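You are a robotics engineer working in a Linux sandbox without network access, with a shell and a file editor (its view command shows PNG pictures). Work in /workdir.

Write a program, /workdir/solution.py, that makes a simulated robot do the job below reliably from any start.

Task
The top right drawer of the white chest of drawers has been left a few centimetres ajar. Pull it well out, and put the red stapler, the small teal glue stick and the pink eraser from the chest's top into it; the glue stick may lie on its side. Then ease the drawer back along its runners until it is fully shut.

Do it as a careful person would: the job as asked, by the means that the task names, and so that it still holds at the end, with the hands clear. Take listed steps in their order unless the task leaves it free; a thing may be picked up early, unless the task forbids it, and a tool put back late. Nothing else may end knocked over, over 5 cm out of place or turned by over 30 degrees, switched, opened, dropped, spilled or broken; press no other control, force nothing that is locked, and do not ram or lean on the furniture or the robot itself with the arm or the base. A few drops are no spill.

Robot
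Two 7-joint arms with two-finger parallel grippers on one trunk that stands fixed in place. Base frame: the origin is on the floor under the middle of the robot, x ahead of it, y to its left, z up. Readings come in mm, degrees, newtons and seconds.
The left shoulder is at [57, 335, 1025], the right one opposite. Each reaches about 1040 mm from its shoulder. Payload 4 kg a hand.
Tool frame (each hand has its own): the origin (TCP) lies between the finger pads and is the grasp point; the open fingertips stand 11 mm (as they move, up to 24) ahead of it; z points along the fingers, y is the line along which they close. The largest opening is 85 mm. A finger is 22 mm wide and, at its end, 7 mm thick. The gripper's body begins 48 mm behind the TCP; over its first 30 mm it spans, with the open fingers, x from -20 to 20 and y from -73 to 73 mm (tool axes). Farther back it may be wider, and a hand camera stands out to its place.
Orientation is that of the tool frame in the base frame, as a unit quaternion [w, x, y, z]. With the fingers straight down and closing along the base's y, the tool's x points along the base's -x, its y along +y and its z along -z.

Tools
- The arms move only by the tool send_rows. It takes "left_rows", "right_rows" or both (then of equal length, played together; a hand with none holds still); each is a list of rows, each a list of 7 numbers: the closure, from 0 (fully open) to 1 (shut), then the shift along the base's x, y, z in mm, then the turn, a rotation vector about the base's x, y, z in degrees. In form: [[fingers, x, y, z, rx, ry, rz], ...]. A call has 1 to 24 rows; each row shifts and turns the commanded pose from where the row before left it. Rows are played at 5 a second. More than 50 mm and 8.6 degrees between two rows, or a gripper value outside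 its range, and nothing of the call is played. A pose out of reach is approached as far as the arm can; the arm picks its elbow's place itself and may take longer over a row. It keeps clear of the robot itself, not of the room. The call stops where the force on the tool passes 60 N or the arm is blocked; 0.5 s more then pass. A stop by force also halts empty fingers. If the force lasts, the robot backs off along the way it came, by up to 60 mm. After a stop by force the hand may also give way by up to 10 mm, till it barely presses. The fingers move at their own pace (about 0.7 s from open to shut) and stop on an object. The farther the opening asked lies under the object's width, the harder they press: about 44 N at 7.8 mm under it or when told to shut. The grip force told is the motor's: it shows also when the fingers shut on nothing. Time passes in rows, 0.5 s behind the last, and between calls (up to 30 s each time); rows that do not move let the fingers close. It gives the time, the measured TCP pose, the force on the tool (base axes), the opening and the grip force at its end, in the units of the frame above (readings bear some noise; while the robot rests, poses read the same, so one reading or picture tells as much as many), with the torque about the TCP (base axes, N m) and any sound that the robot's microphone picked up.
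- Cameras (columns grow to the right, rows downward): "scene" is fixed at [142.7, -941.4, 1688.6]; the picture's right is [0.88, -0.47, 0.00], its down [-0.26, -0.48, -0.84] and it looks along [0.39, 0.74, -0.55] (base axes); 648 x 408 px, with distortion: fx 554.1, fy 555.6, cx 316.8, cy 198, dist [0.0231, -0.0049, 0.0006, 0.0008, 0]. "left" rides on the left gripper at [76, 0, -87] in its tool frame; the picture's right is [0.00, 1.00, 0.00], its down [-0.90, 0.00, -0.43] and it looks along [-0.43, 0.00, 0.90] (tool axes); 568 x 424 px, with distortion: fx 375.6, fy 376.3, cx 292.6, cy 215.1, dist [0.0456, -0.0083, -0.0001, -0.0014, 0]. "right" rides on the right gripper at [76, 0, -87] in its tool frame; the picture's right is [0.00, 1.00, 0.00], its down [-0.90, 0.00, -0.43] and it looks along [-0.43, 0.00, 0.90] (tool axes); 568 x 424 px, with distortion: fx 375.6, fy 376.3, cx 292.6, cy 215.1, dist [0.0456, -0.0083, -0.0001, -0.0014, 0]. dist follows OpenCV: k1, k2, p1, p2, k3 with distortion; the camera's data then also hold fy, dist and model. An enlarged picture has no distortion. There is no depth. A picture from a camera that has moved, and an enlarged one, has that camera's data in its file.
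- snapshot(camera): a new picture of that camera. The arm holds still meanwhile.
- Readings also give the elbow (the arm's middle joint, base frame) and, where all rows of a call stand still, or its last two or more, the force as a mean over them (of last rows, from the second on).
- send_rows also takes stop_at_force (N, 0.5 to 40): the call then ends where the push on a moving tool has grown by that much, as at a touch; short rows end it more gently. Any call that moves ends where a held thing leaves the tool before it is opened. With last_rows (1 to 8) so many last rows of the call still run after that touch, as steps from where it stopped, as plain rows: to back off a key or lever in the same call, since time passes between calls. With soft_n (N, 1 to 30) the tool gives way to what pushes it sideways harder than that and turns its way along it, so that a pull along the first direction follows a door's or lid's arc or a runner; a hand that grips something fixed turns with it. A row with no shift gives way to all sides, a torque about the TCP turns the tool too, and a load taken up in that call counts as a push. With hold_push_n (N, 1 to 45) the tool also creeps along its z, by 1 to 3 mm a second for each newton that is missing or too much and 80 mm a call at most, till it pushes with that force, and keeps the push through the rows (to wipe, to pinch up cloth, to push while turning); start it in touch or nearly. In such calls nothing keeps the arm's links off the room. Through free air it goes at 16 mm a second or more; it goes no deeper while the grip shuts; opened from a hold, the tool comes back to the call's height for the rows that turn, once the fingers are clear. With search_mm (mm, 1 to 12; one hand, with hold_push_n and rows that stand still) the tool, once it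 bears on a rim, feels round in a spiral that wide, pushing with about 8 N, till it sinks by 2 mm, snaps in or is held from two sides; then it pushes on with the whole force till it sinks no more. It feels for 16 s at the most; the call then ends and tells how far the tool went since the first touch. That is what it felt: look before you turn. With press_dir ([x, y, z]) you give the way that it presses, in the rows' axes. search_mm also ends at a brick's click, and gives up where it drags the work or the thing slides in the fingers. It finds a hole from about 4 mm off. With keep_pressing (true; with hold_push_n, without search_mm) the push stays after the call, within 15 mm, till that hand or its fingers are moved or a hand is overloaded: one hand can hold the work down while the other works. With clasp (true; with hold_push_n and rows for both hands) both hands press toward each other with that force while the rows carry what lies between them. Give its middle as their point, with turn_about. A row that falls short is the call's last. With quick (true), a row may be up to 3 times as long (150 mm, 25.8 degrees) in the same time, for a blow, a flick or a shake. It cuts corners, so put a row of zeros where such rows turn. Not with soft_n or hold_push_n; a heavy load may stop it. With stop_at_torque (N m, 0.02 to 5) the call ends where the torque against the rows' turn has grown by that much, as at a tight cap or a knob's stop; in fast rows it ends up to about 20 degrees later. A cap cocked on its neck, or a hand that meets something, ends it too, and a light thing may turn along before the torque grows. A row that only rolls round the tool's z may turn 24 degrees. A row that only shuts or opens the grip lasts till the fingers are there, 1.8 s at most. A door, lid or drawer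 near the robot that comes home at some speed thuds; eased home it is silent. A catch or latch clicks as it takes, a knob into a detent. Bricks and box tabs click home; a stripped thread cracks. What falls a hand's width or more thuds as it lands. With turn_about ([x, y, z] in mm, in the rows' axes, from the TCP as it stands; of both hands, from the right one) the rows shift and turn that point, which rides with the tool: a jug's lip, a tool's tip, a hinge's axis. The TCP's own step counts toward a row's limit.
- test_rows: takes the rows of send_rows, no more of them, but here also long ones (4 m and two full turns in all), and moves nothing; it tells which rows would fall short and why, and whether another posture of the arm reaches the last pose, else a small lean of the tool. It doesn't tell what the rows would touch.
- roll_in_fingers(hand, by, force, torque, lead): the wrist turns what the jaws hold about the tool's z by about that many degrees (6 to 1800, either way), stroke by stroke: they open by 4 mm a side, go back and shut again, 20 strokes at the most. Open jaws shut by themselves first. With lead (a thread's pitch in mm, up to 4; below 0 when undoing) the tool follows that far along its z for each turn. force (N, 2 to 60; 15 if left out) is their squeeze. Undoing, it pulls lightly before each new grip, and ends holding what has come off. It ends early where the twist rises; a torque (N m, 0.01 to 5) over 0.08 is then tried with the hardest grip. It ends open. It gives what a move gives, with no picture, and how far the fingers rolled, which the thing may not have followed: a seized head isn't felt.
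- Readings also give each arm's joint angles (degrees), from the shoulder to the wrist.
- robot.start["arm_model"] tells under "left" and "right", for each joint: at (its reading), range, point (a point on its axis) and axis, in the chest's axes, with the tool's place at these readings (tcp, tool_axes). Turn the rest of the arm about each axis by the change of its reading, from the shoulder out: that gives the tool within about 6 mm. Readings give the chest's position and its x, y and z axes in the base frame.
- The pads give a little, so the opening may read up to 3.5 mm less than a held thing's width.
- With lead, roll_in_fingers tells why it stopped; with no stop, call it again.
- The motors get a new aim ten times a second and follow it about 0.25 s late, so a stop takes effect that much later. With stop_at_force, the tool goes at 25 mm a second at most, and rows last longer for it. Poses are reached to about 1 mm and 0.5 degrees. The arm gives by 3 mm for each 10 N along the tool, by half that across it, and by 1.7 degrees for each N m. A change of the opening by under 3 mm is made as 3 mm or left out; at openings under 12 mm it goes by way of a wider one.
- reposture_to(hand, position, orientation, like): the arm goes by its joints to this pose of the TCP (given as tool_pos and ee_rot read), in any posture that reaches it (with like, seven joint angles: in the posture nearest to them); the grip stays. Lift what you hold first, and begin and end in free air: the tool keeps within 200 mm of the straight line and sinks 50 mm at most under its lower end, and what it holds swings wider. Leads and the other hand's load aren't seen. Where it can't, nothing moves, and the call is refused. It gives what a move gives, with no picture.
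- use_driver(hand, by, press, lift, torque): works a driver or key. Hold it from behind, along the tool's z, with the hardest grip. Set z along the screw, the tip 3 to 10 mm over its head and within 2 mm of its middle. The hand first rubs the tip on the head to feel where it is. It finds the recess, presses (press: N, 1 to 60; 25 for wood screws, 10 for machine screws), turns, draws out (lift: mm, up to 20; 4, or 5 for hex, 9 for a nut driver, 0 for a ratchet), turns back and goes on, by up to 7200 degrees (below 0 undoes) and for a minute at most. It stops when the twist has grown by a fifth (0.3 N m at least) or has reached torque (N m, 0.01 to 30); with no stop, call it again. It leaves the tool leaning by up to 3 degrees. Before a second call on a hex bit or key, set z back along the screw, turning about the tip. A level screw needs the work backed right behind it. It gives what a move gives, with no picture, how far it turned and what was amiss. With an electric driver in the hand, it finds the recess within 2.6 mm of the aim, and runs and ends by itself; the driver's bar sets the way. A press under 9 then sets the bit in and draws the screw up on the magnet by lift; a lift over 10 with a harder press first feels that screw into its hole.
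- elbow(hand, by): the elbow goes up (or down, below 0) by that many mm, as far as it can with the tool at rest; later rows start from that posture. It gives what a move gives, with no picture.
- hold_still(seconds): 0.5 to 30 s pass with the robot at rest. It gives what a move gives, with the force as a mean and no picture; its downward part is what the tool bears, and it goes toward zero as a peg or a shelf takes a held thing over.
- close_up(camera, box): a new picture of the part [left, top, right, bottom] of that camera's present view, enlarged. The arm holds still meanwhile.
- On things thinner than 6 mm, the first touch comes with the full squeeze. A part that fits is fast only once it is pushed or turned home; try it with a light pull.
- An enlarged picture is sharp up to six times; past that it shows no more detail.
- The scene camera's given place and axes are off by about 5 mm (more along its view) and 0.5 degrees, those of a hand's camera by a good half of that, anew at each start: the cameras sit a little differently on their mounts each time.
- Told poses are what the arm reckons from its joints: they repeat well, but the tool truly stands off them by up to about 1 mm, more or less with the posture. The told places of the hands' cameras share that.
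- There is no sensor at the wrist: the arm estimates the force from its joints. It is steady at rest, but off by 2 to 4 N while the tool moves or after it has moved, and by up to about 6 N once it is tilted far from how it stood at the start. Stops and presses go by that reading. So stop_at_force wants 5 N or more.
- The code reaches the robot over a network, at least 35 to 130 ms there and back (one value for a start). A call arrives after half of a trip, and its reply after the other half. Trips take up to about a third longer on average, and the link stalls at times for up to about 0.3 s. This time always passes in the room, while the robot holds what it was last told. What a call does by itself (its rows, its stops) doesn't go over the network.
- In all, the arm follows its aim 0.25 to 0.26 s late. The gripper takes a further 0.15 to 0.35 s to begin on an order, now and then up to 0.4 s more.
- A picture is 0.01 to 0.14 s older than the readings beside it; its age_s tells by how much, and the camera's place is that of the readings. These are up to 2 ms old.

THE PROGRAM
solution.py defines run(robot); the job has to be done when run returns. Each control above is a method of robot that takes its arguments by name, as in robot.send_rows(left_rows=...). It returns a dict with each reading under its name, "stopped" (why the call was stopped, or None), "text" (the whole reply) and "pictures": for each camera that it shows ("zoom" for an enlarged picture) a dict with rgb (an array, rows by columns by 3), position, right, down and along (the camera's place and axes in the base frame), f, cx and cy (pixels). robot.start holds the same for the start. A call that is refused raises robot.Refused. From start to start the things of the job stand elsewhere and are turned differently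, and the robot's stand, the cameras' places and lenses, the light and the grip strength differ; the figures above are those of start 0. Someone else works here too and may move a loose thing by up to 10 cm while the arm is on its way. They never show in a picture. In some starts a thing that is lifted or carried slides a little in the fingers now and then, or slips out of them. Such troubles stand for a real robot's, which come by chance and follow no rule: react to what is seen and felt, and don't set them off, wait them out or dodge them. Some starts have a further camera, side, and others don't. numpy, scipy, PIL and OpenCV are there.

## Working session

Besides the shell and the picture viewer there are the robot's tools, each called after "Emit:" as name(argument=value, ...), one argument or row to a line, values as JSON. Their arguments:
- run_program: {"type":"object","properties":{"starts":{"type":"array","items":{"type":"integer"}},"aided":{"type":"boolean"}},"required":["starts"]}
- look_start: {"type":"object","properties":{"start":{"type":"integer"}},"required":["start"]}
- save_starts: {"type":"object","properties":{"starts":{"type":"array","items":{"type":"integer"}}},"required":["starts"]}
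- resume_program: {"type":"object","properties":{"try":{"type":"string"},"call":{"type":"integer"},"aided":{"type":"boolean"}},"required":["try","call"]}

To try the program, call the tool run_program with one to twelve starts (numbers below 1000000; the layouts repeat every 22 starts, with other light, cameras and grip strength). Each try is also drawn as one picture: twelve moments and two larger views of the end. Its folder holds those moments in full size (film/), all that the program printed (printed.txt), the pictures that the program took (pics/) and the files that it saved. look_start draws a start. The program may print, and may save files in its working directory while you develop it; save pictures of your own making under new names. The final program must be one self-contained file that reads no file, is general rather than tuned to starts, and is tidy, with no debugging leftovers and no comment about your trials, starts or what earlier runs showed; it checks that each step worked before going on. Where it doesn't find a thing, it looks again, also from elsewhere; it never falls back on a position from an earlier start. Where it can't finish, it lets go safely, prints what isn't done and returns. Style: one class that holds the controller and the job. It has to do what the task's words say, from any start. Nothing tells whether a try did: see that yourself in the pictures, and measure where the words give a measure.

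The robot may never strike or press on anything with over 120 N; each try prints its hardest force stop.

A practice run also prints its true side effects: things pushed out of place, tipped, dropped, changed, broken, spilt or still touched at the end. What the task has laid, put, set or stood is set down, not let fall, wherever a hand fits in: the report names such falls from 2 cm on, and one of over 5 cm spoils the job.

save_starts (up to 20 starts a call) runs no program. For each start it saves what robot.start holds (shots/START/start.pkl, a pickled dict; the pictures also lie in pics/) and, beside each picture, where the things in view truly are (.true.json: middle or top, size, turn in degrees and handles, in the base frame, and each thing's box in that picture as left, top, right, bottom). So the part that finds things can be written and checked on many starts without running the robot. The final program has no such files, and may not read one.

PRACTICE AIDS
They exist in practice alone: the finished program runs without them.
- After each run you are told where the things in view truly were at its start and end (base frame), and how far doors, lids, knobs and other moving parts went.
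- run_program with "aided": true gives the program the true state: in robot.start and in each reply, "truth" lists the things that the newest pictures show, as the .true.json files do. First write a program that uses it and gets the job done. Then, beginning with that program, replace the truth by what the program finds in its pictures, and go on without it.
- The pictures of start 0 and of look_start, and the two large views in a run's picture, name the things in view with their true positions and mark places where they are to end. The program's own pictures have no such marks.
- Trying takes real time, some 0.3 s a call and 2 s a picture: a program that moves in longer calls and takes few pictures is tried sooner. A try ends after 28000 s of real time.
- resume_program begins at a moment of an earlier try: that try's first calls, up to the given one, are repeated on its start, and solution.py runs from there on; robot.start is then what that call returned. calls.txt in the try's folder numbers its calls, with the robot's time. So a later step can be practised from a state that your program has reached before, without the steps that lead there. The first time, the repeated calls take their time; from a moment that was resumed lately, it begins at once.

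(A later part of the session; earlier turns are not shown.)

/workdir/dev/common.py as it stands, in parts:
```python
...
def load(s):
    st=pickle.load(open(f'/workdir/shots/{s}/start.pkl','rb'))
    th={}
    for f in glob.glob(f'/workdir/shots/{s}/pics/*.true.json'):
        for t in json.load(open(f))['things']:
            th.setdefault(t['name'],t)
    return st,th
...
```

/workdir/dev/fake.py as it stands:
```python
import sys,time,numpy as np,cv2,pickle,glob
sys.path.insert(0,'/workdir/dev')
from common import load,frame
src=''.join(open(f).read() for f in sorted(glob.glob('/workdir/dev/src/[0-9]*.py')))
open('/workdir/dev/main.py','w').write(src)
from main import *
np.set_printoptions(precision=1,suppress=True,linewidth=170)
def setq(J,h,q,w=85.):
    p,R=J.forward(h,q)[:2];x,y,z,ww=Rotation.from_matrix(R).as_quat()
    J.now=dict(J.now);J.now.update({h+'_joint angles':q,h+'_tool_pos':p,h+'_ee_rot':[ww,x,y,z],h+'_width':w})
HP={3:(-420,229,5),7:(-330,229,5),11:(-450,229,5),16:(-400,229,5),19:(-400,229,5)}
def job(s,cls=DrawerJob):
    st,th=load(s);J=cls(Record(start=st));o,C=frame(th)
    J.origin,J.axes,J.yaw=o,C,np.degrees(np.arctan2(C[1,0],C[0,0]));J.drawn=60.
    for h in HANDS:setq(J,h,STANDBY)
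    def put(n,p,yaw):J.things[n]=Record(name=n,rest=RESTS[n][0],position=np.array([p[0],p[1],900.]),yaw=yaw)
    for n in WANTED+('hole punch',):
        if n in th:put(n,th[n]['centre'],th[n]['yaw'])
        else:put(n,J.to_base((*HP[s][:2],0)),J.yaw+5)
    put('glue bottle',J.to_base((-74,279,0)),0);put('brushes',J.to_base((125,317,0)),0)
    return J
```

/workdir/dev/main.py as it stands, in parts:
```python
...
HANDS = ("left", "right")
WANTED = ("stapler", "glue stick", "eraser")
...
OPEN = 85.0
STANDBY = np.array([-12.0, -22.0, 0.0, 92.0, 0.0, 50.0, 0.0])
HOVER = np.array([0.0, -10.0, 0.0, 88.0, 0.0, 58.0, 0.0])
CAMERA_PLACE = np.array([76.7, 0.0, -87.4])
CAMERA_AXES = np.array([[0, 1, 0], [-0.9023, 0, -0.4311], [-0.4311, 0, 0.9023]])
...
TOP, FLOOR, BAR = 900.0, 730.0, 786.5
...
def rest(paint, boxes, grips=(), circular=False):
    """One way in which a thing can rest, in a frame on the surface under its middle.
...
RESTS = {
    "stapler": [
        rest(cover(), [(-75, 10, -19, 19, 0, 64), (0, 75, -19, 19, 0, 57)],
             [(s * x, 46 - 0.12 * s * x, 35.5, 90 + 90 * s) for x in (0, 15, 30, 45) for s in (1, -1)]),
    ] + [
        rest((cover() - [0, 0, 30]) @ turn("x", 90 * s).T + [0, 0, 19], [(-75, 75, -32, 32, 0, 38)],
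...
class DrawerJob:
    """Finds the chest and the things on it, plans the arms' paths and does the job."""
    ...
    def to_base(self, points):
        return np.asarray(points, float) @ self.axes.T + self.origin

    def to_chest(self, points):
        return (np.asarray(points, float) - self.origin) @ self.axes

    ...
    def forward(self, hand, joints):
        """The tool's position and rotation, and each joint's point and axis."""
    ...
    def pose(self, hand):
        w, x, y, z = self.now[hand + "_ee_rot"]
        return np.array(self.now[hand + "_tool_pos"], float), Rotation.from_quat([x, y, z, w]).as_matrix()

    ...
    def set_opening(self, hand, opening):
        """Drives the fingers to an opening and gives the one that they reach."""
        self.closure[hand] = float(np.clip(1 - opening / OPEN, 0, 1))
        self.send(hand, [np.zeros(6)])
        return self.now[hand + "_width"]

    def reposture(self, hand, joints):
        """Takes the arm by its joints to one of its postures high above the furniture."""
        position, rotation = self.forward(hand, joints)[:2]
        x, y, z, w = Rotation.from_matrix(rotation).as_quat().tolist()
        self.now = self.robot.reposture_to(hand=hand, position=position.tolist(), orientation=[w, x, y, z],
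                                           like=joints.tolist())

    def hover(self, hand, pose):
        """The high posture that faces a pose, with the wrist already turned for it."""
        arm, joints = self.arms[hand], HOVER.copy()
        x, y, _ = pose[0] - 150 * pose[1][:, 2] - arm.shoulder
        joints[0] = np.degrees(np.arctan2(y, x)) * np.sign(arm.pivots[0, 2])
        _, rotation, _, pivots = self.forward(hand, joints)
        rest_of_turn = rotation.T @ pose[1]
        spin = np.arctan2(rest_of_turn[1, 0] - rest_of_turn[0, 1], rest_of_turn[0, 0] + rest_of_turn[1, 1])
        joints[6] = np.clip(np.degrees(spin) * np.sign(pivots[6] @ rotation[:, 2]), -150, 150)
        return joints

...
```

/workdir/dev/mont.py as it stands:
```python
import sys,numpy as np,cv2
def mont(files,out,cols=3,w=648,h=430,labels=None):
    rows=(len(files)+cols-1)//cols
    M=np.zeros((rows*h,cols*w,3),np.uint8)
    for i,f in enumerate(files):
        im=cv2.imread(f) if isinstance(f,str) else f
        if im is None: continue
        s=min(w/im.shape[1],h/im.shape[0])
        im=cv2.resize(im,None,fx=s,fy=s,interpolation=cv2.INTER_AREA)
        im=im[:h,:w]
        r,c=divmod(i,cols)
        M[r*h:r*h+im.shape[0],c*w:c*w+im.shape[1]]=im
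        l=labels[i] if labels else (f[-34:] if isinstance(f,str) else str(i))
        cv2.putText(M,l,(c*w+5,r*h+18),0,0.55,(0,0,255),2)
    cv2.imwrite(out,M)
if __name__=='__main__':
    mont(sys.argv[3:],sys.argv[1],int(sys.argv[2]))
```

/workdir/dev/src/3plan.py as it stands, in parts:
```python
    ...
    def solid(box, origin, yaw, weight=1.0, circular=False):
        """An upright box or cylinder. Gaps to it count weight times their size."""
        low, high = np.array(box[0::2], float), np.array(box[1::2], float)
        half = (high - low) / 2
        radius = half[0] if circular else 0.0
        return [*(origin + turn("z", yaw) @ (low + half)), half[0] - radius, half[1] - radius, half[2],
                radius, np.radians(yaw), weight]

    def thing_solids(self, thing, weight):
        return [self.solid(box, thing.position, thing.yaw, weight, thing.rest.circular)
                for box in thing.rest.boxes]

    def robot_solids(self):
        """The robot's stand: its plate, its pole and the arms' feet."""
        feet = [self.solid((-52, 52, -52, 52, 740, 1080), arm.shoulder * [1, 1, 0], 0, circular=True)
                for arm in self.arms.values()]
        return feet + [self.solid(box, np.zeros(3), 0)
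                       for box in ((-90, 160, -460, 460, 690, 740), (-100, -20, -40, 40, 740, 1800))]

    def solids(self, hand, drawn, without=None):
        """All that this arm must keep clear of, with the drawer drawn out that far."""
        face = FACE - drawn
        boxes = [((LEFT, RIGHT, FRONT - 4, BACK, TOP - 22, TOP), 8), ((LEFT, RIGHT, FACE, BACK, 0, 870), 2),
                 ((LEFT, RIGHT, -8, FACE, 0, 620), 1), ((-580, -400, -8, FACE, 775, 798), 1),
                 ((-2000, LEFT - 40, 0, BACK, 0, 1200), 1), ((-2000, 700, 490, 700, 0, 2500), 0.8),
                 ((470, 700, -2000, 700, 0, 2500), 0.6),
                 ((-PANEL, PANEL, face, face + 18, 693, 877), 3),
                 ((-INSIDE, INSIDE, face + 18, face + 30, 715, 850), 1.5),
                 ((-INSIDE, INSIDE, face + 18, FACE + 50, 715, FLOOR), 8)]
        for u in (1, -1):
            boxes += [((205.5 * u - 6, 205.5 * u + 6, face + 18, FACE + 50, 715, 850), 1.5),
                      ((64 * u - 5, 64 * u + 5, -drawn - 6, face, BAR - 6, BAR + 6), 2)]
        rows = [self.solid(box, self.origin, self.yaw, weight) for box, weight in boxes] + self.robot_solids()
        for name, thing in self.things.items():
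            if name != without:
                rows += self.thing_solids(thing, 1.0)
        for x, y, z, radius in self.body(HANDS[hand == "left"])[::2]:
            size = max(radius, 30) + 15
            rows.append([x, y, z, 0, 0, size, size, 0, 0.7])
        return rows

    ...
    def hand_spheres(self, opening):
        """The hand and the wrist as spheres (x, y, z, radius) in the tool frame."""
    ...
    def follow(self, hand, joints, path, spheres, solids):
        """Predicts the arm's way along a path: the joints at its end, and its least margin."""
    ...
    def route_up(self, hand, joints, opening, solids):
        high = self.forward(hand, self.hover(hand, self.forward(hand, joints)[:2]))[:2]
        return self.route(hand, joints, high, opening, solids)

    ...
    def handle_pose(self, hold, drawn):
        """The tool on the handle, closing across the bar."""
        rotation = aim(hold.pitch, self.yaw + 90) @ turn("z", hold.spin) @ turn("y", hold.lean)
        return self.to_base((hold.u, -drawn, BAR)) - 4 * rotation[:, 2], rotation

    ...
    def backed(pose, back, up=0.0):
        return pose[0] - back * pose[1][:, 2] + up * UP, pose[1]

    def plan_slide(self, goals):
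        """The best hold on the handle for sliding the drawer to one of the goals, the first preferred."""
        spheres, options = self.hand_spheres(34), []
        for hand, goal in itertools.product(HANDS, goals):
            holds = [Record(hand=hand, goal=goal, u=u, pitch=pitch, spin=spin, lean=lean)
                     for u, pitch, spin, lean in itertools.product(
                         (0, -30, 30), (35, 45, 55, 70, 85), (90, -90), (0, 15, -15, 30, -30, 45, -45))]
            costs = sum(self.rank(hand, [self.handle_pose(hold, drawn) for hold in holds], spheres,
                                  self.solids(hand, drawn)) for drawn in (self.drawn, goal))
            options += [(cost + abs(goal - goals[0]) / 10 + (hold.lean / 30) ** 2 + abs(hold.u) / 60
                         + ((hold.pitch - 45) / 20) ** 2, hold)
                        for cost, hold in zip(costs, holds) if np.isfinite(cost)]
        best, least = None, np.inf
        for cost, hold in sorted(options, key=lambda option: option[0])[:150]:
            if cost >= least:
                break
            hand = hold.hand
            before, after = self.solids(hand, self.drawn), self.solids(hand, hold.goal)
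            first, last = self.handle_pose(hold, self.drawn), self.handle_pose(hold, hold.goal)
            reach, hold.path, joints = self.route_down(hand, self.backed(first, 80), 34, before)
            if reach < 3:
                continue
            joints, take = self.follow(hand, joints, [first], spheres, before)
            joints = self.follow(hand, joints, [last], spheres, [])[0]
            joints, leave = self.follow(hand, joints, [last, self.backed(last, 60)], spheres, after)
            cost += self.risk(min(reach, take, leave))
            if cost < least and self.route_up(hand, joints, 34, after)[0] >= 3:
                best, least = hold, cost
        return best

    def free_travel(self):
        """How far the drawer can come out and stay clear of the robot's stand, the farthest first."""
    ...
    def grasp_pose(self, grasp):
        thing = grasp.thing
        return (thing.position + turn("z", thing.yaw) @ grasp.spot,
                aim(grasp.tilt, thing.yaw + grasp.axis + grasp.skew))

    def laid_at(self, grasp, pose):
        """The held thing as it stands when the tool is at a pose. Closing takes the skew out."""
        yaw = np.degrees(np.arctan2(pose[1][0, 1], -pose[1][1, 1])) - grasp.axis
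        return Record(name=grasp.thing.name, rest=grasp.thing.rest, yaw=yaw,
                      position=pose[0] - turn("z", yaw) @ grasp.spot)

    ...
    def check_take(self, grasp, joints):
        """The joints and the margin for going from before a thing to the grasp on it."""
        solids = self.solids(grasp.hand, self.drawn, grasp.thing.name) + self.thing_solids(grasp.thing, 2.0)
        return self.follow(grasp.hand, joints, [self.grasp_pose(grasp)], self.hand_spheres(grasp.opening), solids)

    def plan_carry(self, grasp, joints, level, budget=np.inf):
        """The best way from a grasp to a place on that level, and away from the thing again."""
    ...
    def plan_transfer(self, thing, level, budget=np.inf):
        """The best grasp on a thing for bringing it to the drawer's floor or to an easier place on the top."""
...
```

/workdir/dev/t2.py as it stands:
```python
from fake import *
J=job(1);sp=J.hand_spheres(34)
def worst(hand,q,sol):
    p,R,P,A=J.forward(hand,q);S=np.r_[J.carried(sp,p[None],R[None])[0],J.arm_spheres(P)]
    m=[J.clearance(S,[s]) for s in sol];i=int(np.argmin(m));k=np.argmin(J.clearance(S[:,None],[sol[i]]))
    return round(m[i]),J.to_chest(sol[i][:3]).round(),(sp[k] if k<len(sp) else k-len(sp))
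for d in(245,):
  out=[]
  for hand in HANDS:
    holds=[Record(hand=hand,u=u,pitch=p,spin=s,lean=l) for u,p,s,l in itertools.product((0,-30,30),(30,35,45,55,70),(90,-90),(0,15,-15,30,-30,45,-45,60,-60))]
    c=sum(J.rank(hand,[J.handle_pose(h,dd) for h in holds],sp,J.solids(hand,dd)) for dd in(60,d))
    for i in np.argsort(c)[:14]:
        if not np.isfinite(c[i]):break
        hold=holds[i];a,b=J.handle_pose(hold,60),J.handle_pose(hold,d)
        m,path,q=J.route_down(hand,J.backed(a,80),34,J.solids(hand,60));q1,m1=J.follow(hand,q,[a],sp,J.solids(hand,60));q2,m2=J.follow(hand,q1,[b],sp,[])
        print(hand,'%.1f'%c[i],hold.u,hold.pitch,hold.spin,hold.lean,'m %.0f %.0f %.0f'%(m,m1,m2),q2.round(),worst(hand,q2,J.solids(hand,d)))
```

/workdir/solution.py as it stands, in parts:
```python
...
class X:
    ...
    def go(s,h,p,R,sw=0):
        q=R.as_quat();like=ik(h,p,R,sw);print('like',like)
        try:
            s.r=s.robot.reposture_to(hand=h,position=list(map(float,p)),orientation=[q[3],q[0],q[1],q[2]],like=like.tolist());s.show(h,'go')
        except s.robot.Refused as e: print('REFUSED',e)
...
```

View /workdir/dev/m1.png

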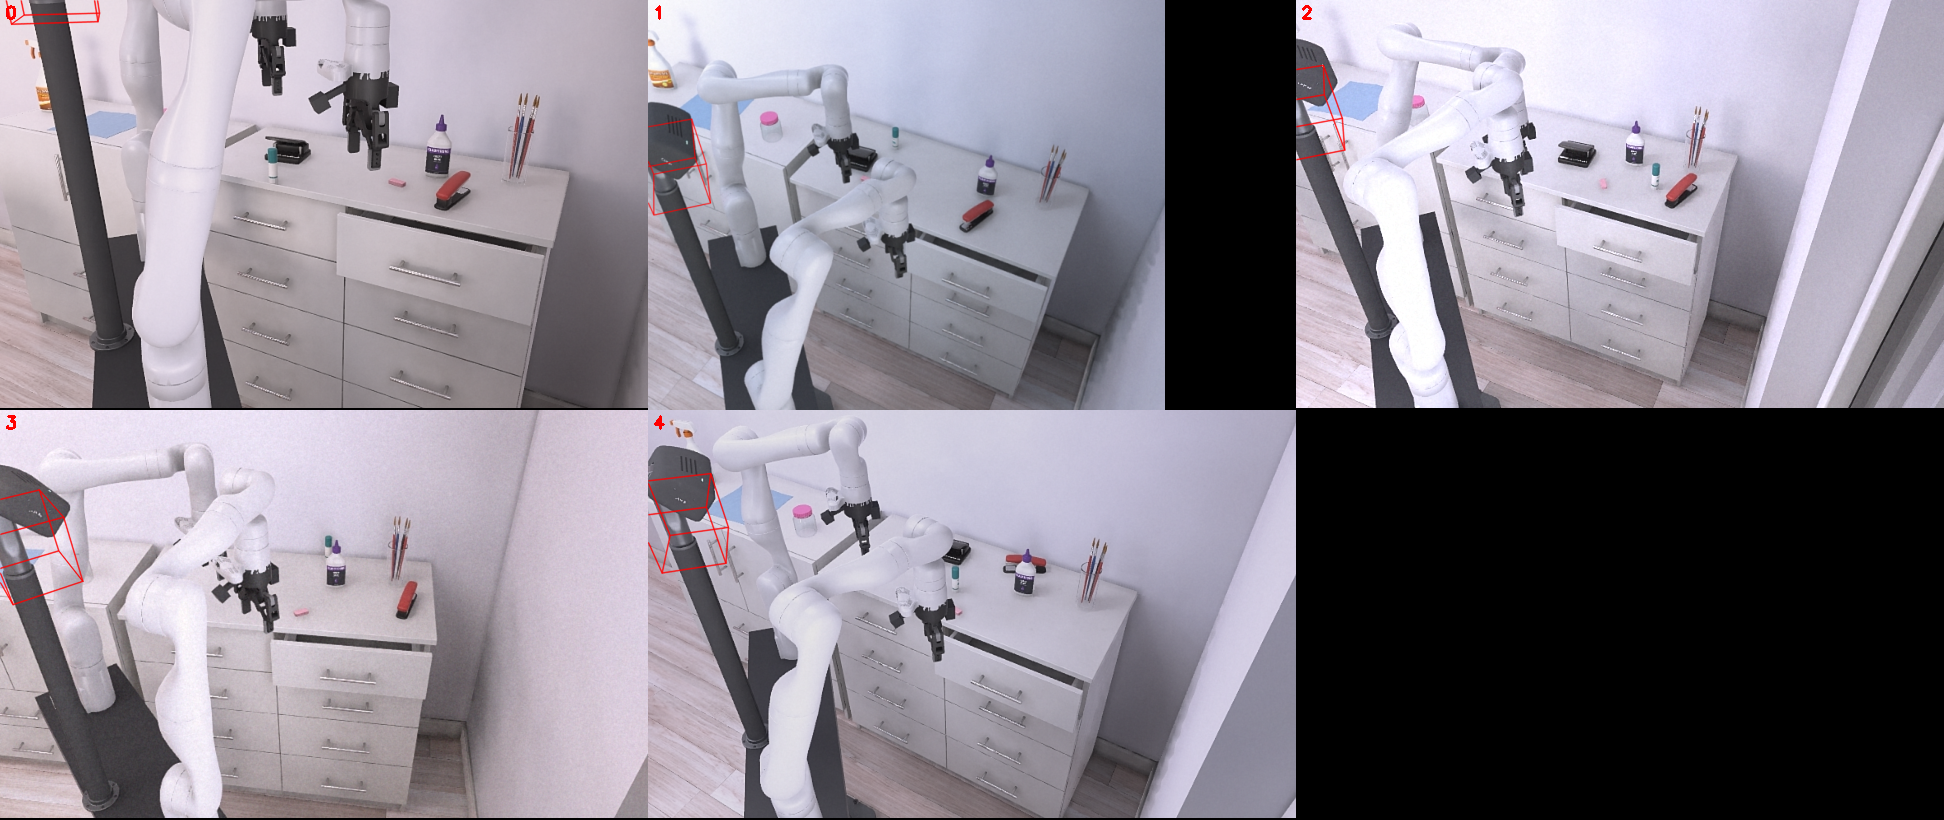

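```bash
cd /workdir/dev; python - <<'E'
p='src/3plan.py';s=open(p).read()
a=s.index('        """The robot\'s stand: its plate');b=s.index('    def solids(')
s=s[:a]+'''        """The robot's stand: its plate and head, its pole and the arms' feet."""
        boxes = (-90, 160, -460, 460, 700, 740), (-110, 55, -95, 95, 1450, 1650)
        posts = (-92, -28, -32, 32, 740, 1500), (8, 112, 278, 382, 740, 1080), (8, 112, -382, -278, 740, 1080)
        return [self.solid(box, np.zeros(3), 0, circular=box in posts) for box in boxes + posts]

'''+s[b:]
s=s.replace("cost + abs(goal - goals[0]) / 10 +","cost + ((goal - goals[0]) / 14) ** 2 +")
s=s.replace("((hold.pitch - 45) / 20) ** 2","((hold.pitch - 45) / 14) ** 2")
open(p,'w').write(s)
p='src/2arm.py';s=open(p).read()
s=s[:s.index('    def hover')]+'''    def facing(self, hand, posture, point):
        """A high posture, swung about the shoulder toward a point."""
        arm = self.arms[hand]
        x, y, _ = point - arm.shoulder
        return np.r_[np.clip(np.degrees(np.arctan2(y, x)), -65, 65) * np.sign(arm.pivots[0, 2]), posture[1:]]

    def hover(self, hand, pose):
        """The high posture that faces a pose, with the wrist already turned for it."""
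        joints = self.facing(hand, HOVER, pose[0] - 150 * pose[1][:, 2])
        _, rotation, _, pivots = self.forward(hand, joints)
        left = rotation.T @ pose[1]
        spin = np.degrees(np.arctan2(left[1, 0] - left[0, 1], left[0, 0] + left[1, 1]))
        joints[6] = np.clip(spin * np.sign(pivots[6] @ rotation[:, 2]), -150, 150)
        return joints

    def descend(self, hand, path, opening):
        """Goes from standby down a planned path; tells whether the tool arrived."""
        self.set_opening(hand, opening)
        self.reposture(hand, self.hover(hand, path[-1]))
        return self.move(hand, path)

    def withdraw(self, hand):
        """Takes the empty hand up and back to standby."""
        for _ in range(3):
            if self.pose(hand)[0][2] < 1220:
                opening = self.now[hand + "_width"]
                path = self.route_up(hand, self.joints(hand), opening, self.solids(hand, self.drawn))[1]
                self.move(hand, path)
        if self.pose(hand)[0][2] < 1220:
            raise RuntimeError(f"the {hand} arm cannot withdraw")
        self.reposture(hand, STANDBY)

'''
open(p,'w').write(s)
E
cat > src/4see.py <<'E'
    # ---- Seeing ----

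    def photograph(self, camera):
        return self.robot.snapshot(camera=camera)

E
cat > src/6job.py <<'E'
    # ---- The job ----

    def fixed_views(self):
        """New views of the cameras that stand in the room."""
        return [self.photograph(camera) for camera in self.robot.start["pictures"] if camera not in HANDS]

    def look_toward(self, hand, point):
        """A view from high above, with the hand's camera turned toward a point."""
        joints = self.facing(hand, STANDBY, point)
        for _ in range(3):
            position, rotation = self.forward(hand, joints)[:2]
            sight = (point - position - rotation @ CAMERA_PLACE) @ rotation @ CAMERA_AXES.T
            joints[5] = np.clip(joints[5] + np.degrees(np.arctan2(sight[1], sight[2])) + 5, 25, 85)
        self.reposture(hand, joints)
        return self.photograph(hand)

    def overview(self):
        """Views of the whole top and of the drawer from both hands and from the room."""
        views = []
        for hand, targets in (("left", [(-420, 230, TOP), (0, 100, TOP)]), ("right", [(-30, 100, TOP)])):
            self.set_opening(hand, OPEN)
            views += [self.look_toward(hand, self.to_base(target)) for target in targets]
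            self.reposture(hand, STANDBY)
        return views + self.fixed_views()

    def slide_drawer(self, goals):
        """Takes the handle, slides the drawer to one of the goals and lets go."""
        hold = self.plan_slide(goals)
        if hold is None:
            raise RuntimeError("no arm can slide the drawer")
        hand, inward = hold.hand, self.axes[:, 1]
        if self.descend(hand, hold.path, 34):
            self.measure_drawer([self.photograph(hand)])
            arrived = self.move(hand, [self.handle_pose(hold, self.drawn)], pace=10, stop_at_force=14)
            if arrived and 6 < self.set_opening(hand, 0) < 17:
                shut_at = self.pose(hand)[0] @ inward + self.drawn
                travel = self.drawn - max(hold.goal, 22)
                count = int(abs(travel) / 12) + 1
                self.send(hand, [[*(inward * travel / count), 0, 0, 0]] * count, soft_n=12)
                if hold.goal == 0:
                    self.press_home(hand, shut_at)
                self.drawn = max(shut_at - self.pose(hand)[0] @ inward, 0.0)
            self.set_opening(hand, 34)
            self.move(hand, [self.backed(self.pose(hand), 60)], pace=20)
        self.withdraw(hand)

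    def press_home(self, hand, shut_at):
        """Eases the held drawer over the last of its way until it stands against its stop."""
        inward = self.axes[:, 1]
        for force in (20, 30, 40):
            left = shut_at - self.pose(hand)[0] @ inward
            self.send(hand, [[*(inward * 3), 0, 0, 0]] * int((left + 16) / 3), stop_at_force=force)
            if shut_at - self.pose(hand)[0] @ inward < 2:
                return

    def pick_up(self, plan):
        """Goes to a thing, looks again and grips it. Gives the way to carry it, or None."""
        grasp, hand, name = plan.grasp, plan.grasp.hand, plan.grasp.thing.name
        if not self.descend(hand, plan.path, grasp.opening):
            return None
        expected = self.grasp_pose(grasp)
        if not self.confirm(grasp, 25):
            return None
        joints, margin = self.check_take(grasp, self.joints(hand))
        carry = self.plan_carry(grasp, joints, plan.level) if margin >= 3 else None
        if carry is None:
            return None
        if self.move(hand, [self.grasp_pose(grasp)], pace=10, slack=4, stop_at_force=12) and self.confirm(grasp, 7):
            if not grasp.thing.rest.circular and abs(grasp.skew) > 12:
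                self.set_opening(hand, 0)  # The first squeeze turns the thing square to the fingers.
                self.set_opening(hand, grasp.width + 10)
            if abs(self.set_opening(hand, 0) - grasp.width + 1) < 7:
                return carry
            self.set_opening(hand, grasp.opening)
        self.move(hand, [self.backed(expected, 65, 55)], pace=20)
        return None

    def set_down(self, grasp, carry):
        """Carries the held thing, lowers it till it bears and lets go. Tells whether it stayed in the hand."""
        hand = grasp.hand

        def holding():
            return self.now[hand + "_width"] > grasp.width / 2

        for goal in carry.path + [self.backed(carry.place, 0, 30)]:
            if not self.move(hand, [goal], pace=25) and holding():
                self.move(hand, [goal], pace=10, stop_at_force=15)
            if not holding():
                return False
        for _ in range(3):
            self.move(hand, [self.backed(carry.place, 0, -8)], pace=3, stop_at_force=7)
            if self.pose(hand)[0][2] < carry.place[0][2] + 4 or not holding():
                break
        kept = holding()
        self.set_opening(hand, grasp.width + 20)
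        self.things[grasp.thing.name] = self.laid_at(grasp, carry.place)
        self.move(hand, [carry.away], pace=20)
        return kept

    def choose_transfer(self, names):
        """The plan for the first thing that can go into the drawer with ease, else the least risky plan."""
        plans = []
        for name in names:
            plan = self.plan_transfer(self.things[name], FLOOR)
            if plan and plan.cost < 25:
                return plan
            plans += [(plan.cost, plan)] if plan else []
        for name in names:
            plan = self.plan_transfer(self.things[name], TOP)
            plans += [(plan.cost + 15, plan)] if plan else []
        return min(plans, key=lambda option: option[0])[1] if plans else None

    def fill_drawer(self):
        for _ in range(14):
            self.survey()
            names = [name for name in WANTED if name not in self.laid]
            if not names:
                return
            plan = self.choose_transfer([name for name in names if name in self.things])
            if plan is None:
                break
            carry = self.pick_up(plan)
            if carry and self.set_down(plan.grasp, carry) and plan.level == FLOOR:
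                self.laid.add(plan.grasp.thing.name)
            self.withdraw(plan.grasp.hand)
        raise RuntimeError("not everything can be put into the drawer")

    def run(self):
        for hand in HANDS:
            self.reposture(hand, STANDBY)
        self.find_chest()
        self.survey()
        self.slide_drawer(self.free_travel())
        self.fill_drawer()
        self.slide_drawer([0])
        self.survey()


def run(robot):
    DrawerJob(robot).run()
E
cat > tail_aided.py <<'E'

import pickle,time
np.set_printoptions(precision=1,suppress=True,linewidth=170)
class Aided(DrawerJob):
    def __init__(s,robot):
        super().__init__(robot);s.th={t['name']:t for t in robot.start['truth']};s.rec=[];s.tag=''
    def photograph(s,c):
        r=s.robot.snapshot(camera=c);s.th.update({t['name']:t for t in r['truth']})
        s.rec.append(dict(cam=c,tag=s.tag,pic=r['pictures'][c],truth=r['truth'],now={k:v for k,v in s.now.items() if k not in('pictures','truth')},th=dict(s.th)))
        return r
    def find_chest(s):
        s.tag='standby';s.fixed_views();[s.photograph(h) for h in HANDS]
        d=s.th['top right craft chest drawer'];n=np.array(d['axis']);n/=np.linalg.norm(n);v=-n;u=np.array([v[1],-v[0],0])
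        s.origin=np.array(d['handles'][0])+d['now']*v;s.origin[2]=0;s.axes=np.array([u,v,[0,0,1.]]).T;s.yaw=np.degrees(np.arctan2(u[1],u[0]));s.drawn=d['now']
    def measure_drawer(s,views): s.drawn=s.th['top right craft chest drawer']['now']
    def tt(s,n):
        t=s.th[n];k=0
        if t['tilt']>30 and n!='hole punch':k=1;print('TILTED',t)
        return Record(name=n,rest=RESTS[n][k],position=np.array([*t['centre'][:2],TOP if t['centre'][2]>880 else FLOOR]),yaw=t['yaw'])
    def survey(s):
        s.tag='survey'
        if s.things and len(s.laid) in(1,2): s.fixed_views();s.set_opening('left',85);s.look_toward('left',s.to_base((-200,100,900)));s.reposture('left',STANDBY)
        else: s.overview()
        s.tag='near';s.measure_drawer(0)
        for n in WANTED+('hole punch',):
            if n in s.th:s.things[n]=s.tt(n)
        for n,p in(('glue bottle',(-74,279,900)),('brushes',(125,317,900))):s.things[n]=Record(name=n,rest=RESTS[n][0],position=s.to_base(p),yaw=0)
    def confirm(s,g,tol):
        s.tag='confirm%d %s'%(tol,g.thing.name);s.photograph(g.hand);t=s.tt(g.thing.name);d=np.linalg.norm(t.position-g.thing.position);s.things[t.name]=t
        if d>3:print('MOVED',t.name,d,tol)
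        if d>tol:return False
        if tol>10:g.thing=t
        return True
    def pick_up(s,p):
        g=p.grasp;print('pick',g.thing.name,p.level,'cost %.1f'%p.cost,g.hand,g.spot,'tilt',g.tilt,'skew',g.skew,'t',s.now['clock']);c=super().pick_up(p);print('  w',s.now[g.hand+'_width'],bool(c));return c
    def send(s,hand,rows,**o):
        ok=super().send(hand,rows,**o);r=s.now
        extra=[l for l in r['text'].split('\n') if not l.startswith(('left_','right_','chest','clock','truth')) and 'joints allow' not in l and ('heard' in l or 'reach' in l)]
        if not ok or extra or 'soft_n' in o:print('   ',hand,s.to_chest(r[hand+'_tool_pos']),'F',np.array(r[hand+'_contact_force'])@s.axes,'w',r[hand+'_width'],o,(r['stopped'] or '')[:90],extra)
        return ok
    def move(s,hand,path,**o):
        q=s.follow(hand,s.joints(hand),path,s.hand_spheres(30),[])[0];ok=super().move(hand,path,**o)
        e=np.linalg.norm(s.forward(hand,q)[2][3]-s.forward(hand,s.joints(hand))[2][3]);d=np.linalg.norm(s.pose(hand)[0]-path[-1][0])
        if (ok and e>15) or (d>2.5 and not s.now['stopped']):print('    elbow err %.0f tcp err %.1f'%(e,d),q.round(),s.joints(hand).round())
        return ok
    def withdraw(s,h):
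        s.tag='away';s.photograph(h);super().withdraw(h)
def run(robot):
    J=Aided(robot)
    try:J.run()
    finally:pickle.dump(J.rec,open('rec.pkl','wb'));print('end',J.now['clock'],J.laid,J.drawn)
E
cat > build.sh <<'E'
#!/bin/bash
cd /workdir/dev; cat src/[0-9]*.py > main.py; cat main.py $1 > ../solution.py; python -m py_compile ../solution.py && wc -l main.py
E
chmod +x build.sh; ./build.sh tail_aided.py; python t1.py 1 0 | cut -c1-150
```

```text
724 main.py
1 open ('left', 205, -30, 45, 90, 45, 2) shut ('left', 0, 0, 35, 90, 30, 1) 4.7s
    stapler 730.0 cost 8.6 carry 2.0 left x 45.0 tilt 54 axis 180 skew 8 open 79.5 m 20 h 35 2 -> [ 83.5 -22.7] -165 2.6s
    glue stick 730.0 cost 14.5 carry 4.2 left x 0 tilt 36 axis 0 skew 15 open 69 m 13 h 130 2 -> [-80.  -34.4] 30 0.9s
    eraser 730.0 cost 7.5 carry 6.5 right x 0.0 tilt 12 axis 90 skew 0 open 85.0 m 41 h 35 2 -> [-120.   -56.8] -45 5.1s
0 open ('left', 305, 0, 35, 90, 15, 1) shut ('right', 0, 30, 55, 90, -15, 1) 1.9s
    stapler 730.0 cost 5.1 carry 1.8 left x 0.0 tilt 36 axis 180 skew 0 open 79.5 m 24 h 35 2 -> [ 40.  -59.4] -165 0.7s
    glue stick 730.0 cost 2.4 carry 1.6 left x 0 tilt 12 axis 0 skew 165 open 69 m 25 h 35 2 -> [-120.   -59.4] 15 0.4s
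    eraser 730.0 cost 3.5 carry 2.8 left x 0.0 tilt 12 axis 180 skew 8 open 64 m 31 h 35 2 -> [ -80.  -154.1] -135 2.2s
```

Emit:
run_program(
  starts=[0],
  aided=true,
)

```text
start 0: the program crashed; ended at 199 s after 109 calls; force stops 0; side effects: none; picture: runs/007_start0/film.png
truly, at the start (base frame, mm): top right craft chest drawer middle [772.0, 73.0, 768.0], slid to 60.0 (shut 0.0, open 343.0); glue stick middle [722.0, 214.0, 948.0], turned 158.0 degrees; top right craft chest drawer inside top [813.0, 115.0, 730.0], turned -45.0 degrees; stapler middle [884.0, 92.0, 916.0], turned 146.0 degrees; eraser middle [678.0, 169.0, 906.0], turned -155.0 degrees; hole punch lever middle [669.0, 307.0, 958.0], turned to -0.0 degrees (shut 0.0, open 16.0); hole punch middle [675.0, 315.0, 919.0], turned -40.0 degrees; top left craft chest drawer middle [469.0, 461.0, 768.0], slid to 0.0 (shut 0.0, open 343.0)
truly, at the end (base frame, mm): top right craft chest drawer middle [608.0, -91.0, 768.0], slid to 291.4 (shut 0.0, open 343.0); glue stick middle [559.0, 28.0, 779.0], turned 164.0 degrees; top right craft chest drawer inside top [650.0, -49.0, 730.0], turned -45.0 degrees; stapler middle [671.0, -84.0, 746.0], turned 150.0 degrees; eraser middle [524.0, -61.0, 736.0], turned 105.0 degrees
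truly, parts that move: top right craft chest drawer slides from 0 (shut) to 343 (open) mm: 60 at the start, 60 to 291.4 on the way, 291.4 at the end; hole punch lever turns from 0 (shut) to 16 (open) degrees: -0 at the start, -0 to -0 on the way, -0 at the end; top left craft chest drawer slides from 0 (shut) to 343 (open) mm: 0 at the start, 0 to 0 on the way, 0 at the end; stapler arm turns from 0 (shut) to 9 (open) degrees: -0 at the start, -0 to -0 on the way, -0 at the end; second right craft chest drawer slides from 0 (shut) to 343 (open) mm: 0 at the start, 0 to 0 on the way, 0 at the end
    left [  -1.8 -293.4  789. ] F [-3.3 12.4 -0.4] w 11.6 {'soft_n': 12}  []
    elbow err 5 tcp err 12.6 [ 74.  64.   4.  49.  36.  73. -35.] [ 74.  64.   4.  49.  36.  72. -36.]
pick stapler 730.0 cost 5.1 left [ 0.  0. 46.] tilt 36 skew 0 t 74.6
  w 35.2 True
    left [ 39.4 -56.3 777.5] F [ 0.3 -0.6 -2.5] w 35.2 {'stop_at_force': 7} stopped in row 12 (left hand): the force on the tool changed by as much as was asked; the  []
pick glue stick 730.0 cost 2.4 left [ 0  0 74] tilt 12 skew 165 t 113.4
  w 24.8 True
    left [-118.9  -55.6  804. ] F [-0.8 -0.9  1.4] w 24.8 {'stop_at_force': 7} stopped in row 13 (left hand): the force on the tool changed by as much as was asked; the  []
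pick eraser 730.0 cost 3.9 left [ 0.   0.  27.7] tilt 12 skew 8 t 149.3
  w 18.4 True
    left [ -80.8 -143.4  757.7] F [-1.6 -1.1 -0.1] w 18.4 {'stop_at_force': 7} stopped in row 13 (left hand): the force on the tool changed by as much as was asked; the  []
end 199.3 {'eraser', 'glue stick', 'stapler'} 291.4
Traceback (most recent call last):
  File "solution.py", line 774, in run
    try:J.run()
        ~~~~~^^
  File "solution.py", line 719, in run
    self.slide_drawer([0])
    ~~~~~~~~~~~~~~~~~^^^^^
  File "solution.py", line 614, in slide_drawer
    raise RuntimeError("no arm can slide the drawer")
RuntimeError: no arm can slide the drawer
```

```bash
cd /workdir/dev; python - <<'E'
p='src/3plan.py';s=open(p).read()
s=s.replace('''            if name != without:
                rows += self.thing_solids(thing, 1.0)''','''            if name != without and (thing.position[2] == TOP or drawn == self.drawn):
                rows += self.thing_solids(thing, 1.0)''')
open(p,'w').write(s)
E
sed -i 's/for d in(245,)/for d in(245,265)/; s/\[:14\]/[:22]/; s/        print(hand,/        if m>-50:print(J.route_up(hand,J.follow(hand,q2,[J.backed(b,60)],sp,[])[0],34,J.solids(hand,d))[0].__round__(),round(J.follow(hand,q2,[J.backed(b,60)],sp,J.solids(hand,d))[1]),hand,/' t2.py; python t2.py
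```

```text
-99 -60 left 3.7 0 35 90 45 m 18 20 55 [108.  54.  22. 125. -22. -43.  26.] (-60, array([-244., -481., 1120.]), np.int64(0))
-99 -19 left 4.5 -30 35 90 45 m 25 20 39 [ 97.  52.   7. 130. -28. -54.  38.] (-6, array([-244., -481., 1120.]), np.int64(0))
-55 -60 left 5.3 -30 30 90 30 m -8 -11 70 [125.  54.  47. 119.  23. -13. -27.] (-60, array([-244., -481., 1120.]), np.int64(2))
-25 -31 left 5.7 -30 35 90 30 m 37 26 75 [  91.   47.   -6.  118.  113.   41. -103.] (5, array([-244., -481., 1120.]), np.int64(4))
-99 -60 left 6.4 0 35 -90 -45 m 19 20 48 [ 107.   54.   22.  125.  -23.  -43. -154.] (-60, array([-244., -481., 1120.]), np.int64(0))
-2 -19 left 7.2 -30 35 -90 -45 m 25 20 39 [  97.   52.    7.  130.  -28.  -54. -142.] (-5, array([-244., -481., 1120.]), np.int64(0))
-99 -60 left 8.0 30 35 -90 -45 m 7 18 21 [ 114.   57.   31.  119.  -17.  -36. -163.] (-60, array([-244., -481., 1120.]), np.int64(0))
-9 12 right 8.3 -30 35 -90 -45 m 41 20 50 [ 79.  54. -17. 126.  37.  63. -57.] (20, array([-244., -386.,  720.]), array([  7. , -20.5,  19.3,   3.5]))
-8 1 right 9.1 0 35 -90 -45 m 50 20 34 [ 78.  55. -19. 132.  41.  60. -63.] (20, array([-244., -386.,  720.]), array([  7. , -20.5,  19.3,   3.5]))
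-4 -7 right 12.9 -30 30 -90 -30 m 50 18 12 [ 79.  45. -20. 139.  48.  50. -65.] (18, array([   0., -198.,  785.]), array([  0. ,  48.5, -50.2,  14. ]))
-8 -1 right 13.0 30 35 -90 -45 m 57 18 18 [ 76.  57. -22. 137.  45.  57. -70.] (18, array([ -64., -229.,  786.]), array([  83.,    0., -100.,   25.]))
-25 -28 right 13.6 -30 35 -90 -30 m 44 26 12 [ 81.  48. -23. 138.  50.  54. -74.] (13, array([-244., -481., 1120.]), array([   0.,    0., -309.,   54.]))
-36 -35 right 17.8 30 45 -90 -45 m 48 18 21 [ 79.  62. -25. 135.  46.  62. -85.] (9, array([-244., -481., 1120.]), array([   0.,    0., -309.,   54.]))
-6 21 right 25.9 -30 30 -90 -45 m 49 5 49 [ 78.  52. -15. 127.  36.  61. -50.] (5, array([   0., -198.,  785.]), array([  0. ,  48.5, -50.2,  14. ]))
-4 20 right 26.6 0 30 -90 -45 m 58 5 33 [ 76.  53. -18. 132.  39.  57. -56.] (5, array([   0., -198.,  785.]), array([  0. ,  48.5, -50.2,  14. ]))
-4 19 right 28.7 30 30 -90 -45 m 62 5 17 [ 74.  54. -20. 137.  43.  54. -62.] (5, array([   0., -198.,  785.]), array([  0. ,  48.5, -50.2,  14. ]))
-59 -60 left 7.7 -30 30 90 30 m -8 -11 70 [128.  54.  47. 119.  22. -11. -28.] (-60, array([-244., -481., 1120.]), np.int64(2))
-99 -60 left 8.2 30 35 -90 -45 m 7 18 21 [ 117.   57.   32.  119.  -20.  -34. -163.] (-60, array([-244., -481., 1120.]), np.int64(1))
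-99 -60 left 11.7 0 35 90 45 m 18 20 55 [111.  54.  22. 125. -26. -42.  27.] (-60, array([-244., -481., 1120.]), np.int64(0))
-99 -60 left 14.4 0 35 -90 -45 m 19 20 48 [ 111.   54.   22.  125.  -26.  -42. -153.] (-60, array([-244., -481., 1120.]), np.int64(0))
-99 -33 left 14.6 -30 35 90 45 m 25 20 39 [100.  52.   6. 130. -32. -53.  38.] (-24, array([-244., -481., 1120.]), np.int64(0))
-20 -20 right 13.1 30 35 -90 -45 m 57 18 18 [ 78.  57. -24. 137.  42.  57. -72.] (17, array([-244., -481., 1120.]), array([   0.,    0., -309.,   54.]))
-22 -25 right 15.2 -30 30 -90 -30 m 50 18 12 [ 82.  45. -22. 138.  46.  50. -67.] (13, array([-244., -481., 1120.]), array([   0.,    0., -309.,   54.]))
-19 -18 right 17.3 0 35 -90 -45 m 50 20 34 [ 80.  55. -21. 131.  38.  60. -65.] (6, array([-244., -481., 1120.]), array([   0.,    0., -309.,   54.]))
-13 -5 right 18.8 -30 35 -90 -45 m 41 20 50 [ 82.  55. -18. 126.  35.  63. -59.] (3, array([-244., -481., 1120.]), array([   0.,    0., -309.,   54.]))
-37 -43 right 23.4 0 45 -90 -30 m 20 10 -2 [ 87.  59. -33. 140.  52.  61. -99.] (-12, array([-244., -481., 1120.]), np.int64(4))
-8 12 right 26.2 -30 30 -90 -45 m 49 5 49 [ 80.  52. -17. 127.  33.  61. -52.] (5, array([   0., -218.,  785.]), array([  0. ,  48.5, -50.2,  14. ]))
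-8 0 right 26.9 0 30 -90 -45 m 58 5 33 [ 78.  53. -19. 132.  37.  57. -57.] (5, array([   0., -218.,  785.]), array([  0. ,  48.5, -50.2,  14. ]))
-9 -1 right 28.7 30 30 -90 -45 m 62 5 17 [ 76.  54. -22. 137.  41.  54. -64.] (5, array([   0., -218.,  785.]), array([  0. ,  48.5, -50.2,  14. ]))
```

View /workdir/runs/007_start0/film.png

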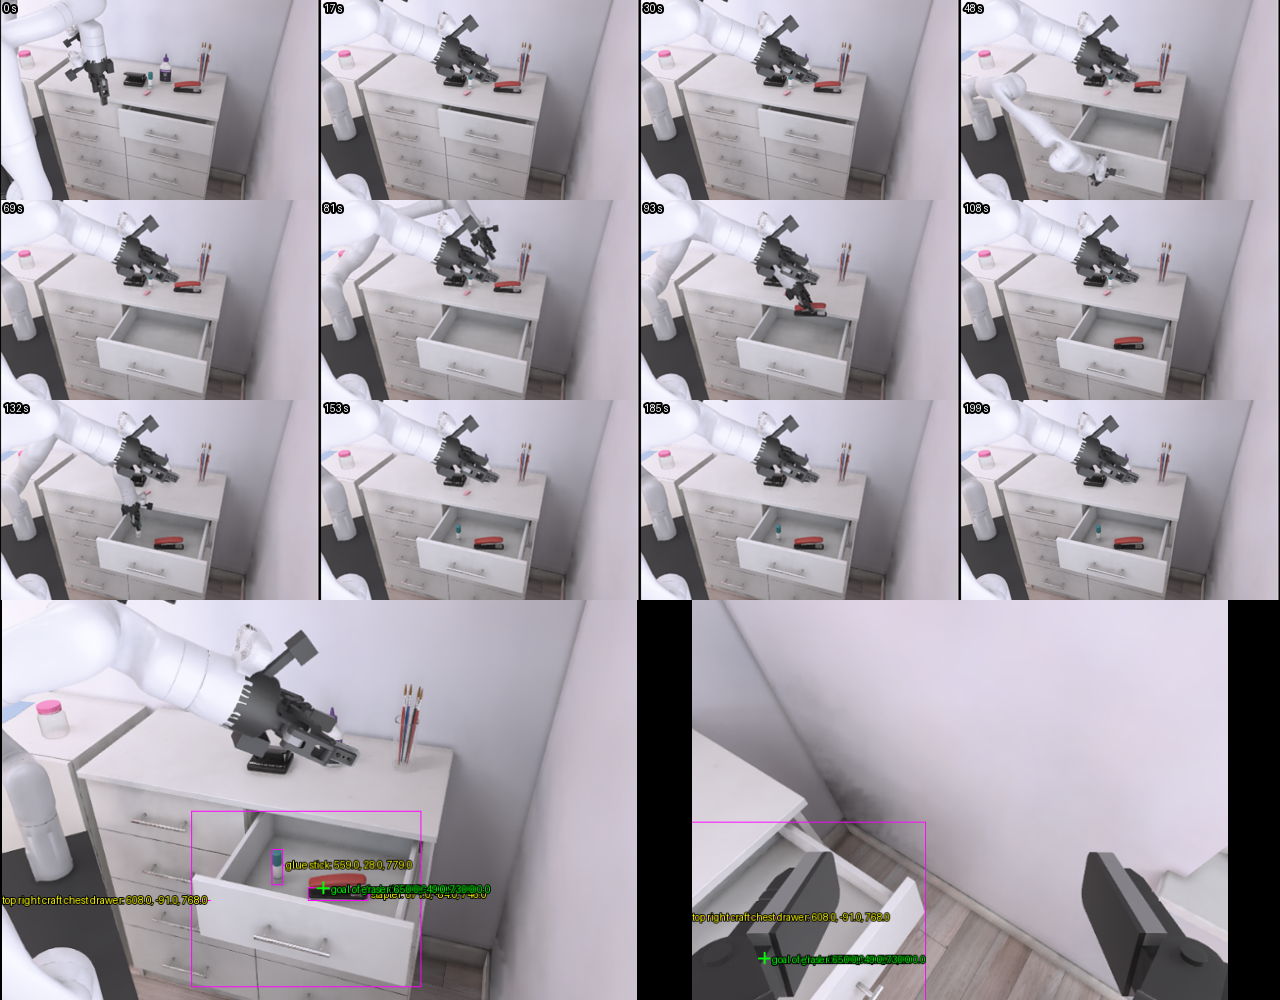

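```bash
cd /workdir/dev; ls ../runs/007_start0 ; python - <<'E'
import pickle,cv2
from mont import mont
R=pickle.load(open('../runs/007_start0/rec.pkl','rb'))
R=[r for r in R if r['cam']!='scene']
mont([r['pic']['rgb'][:,:,::-1] for r in R][:20],'m1.png',5,400,300,labels=[r['cam'][0]+' '+r['tag'] for r in R])
E
```

```text
calls.txt
film
film.png
pics
printed.txt
rec.pkl
solution.py
```

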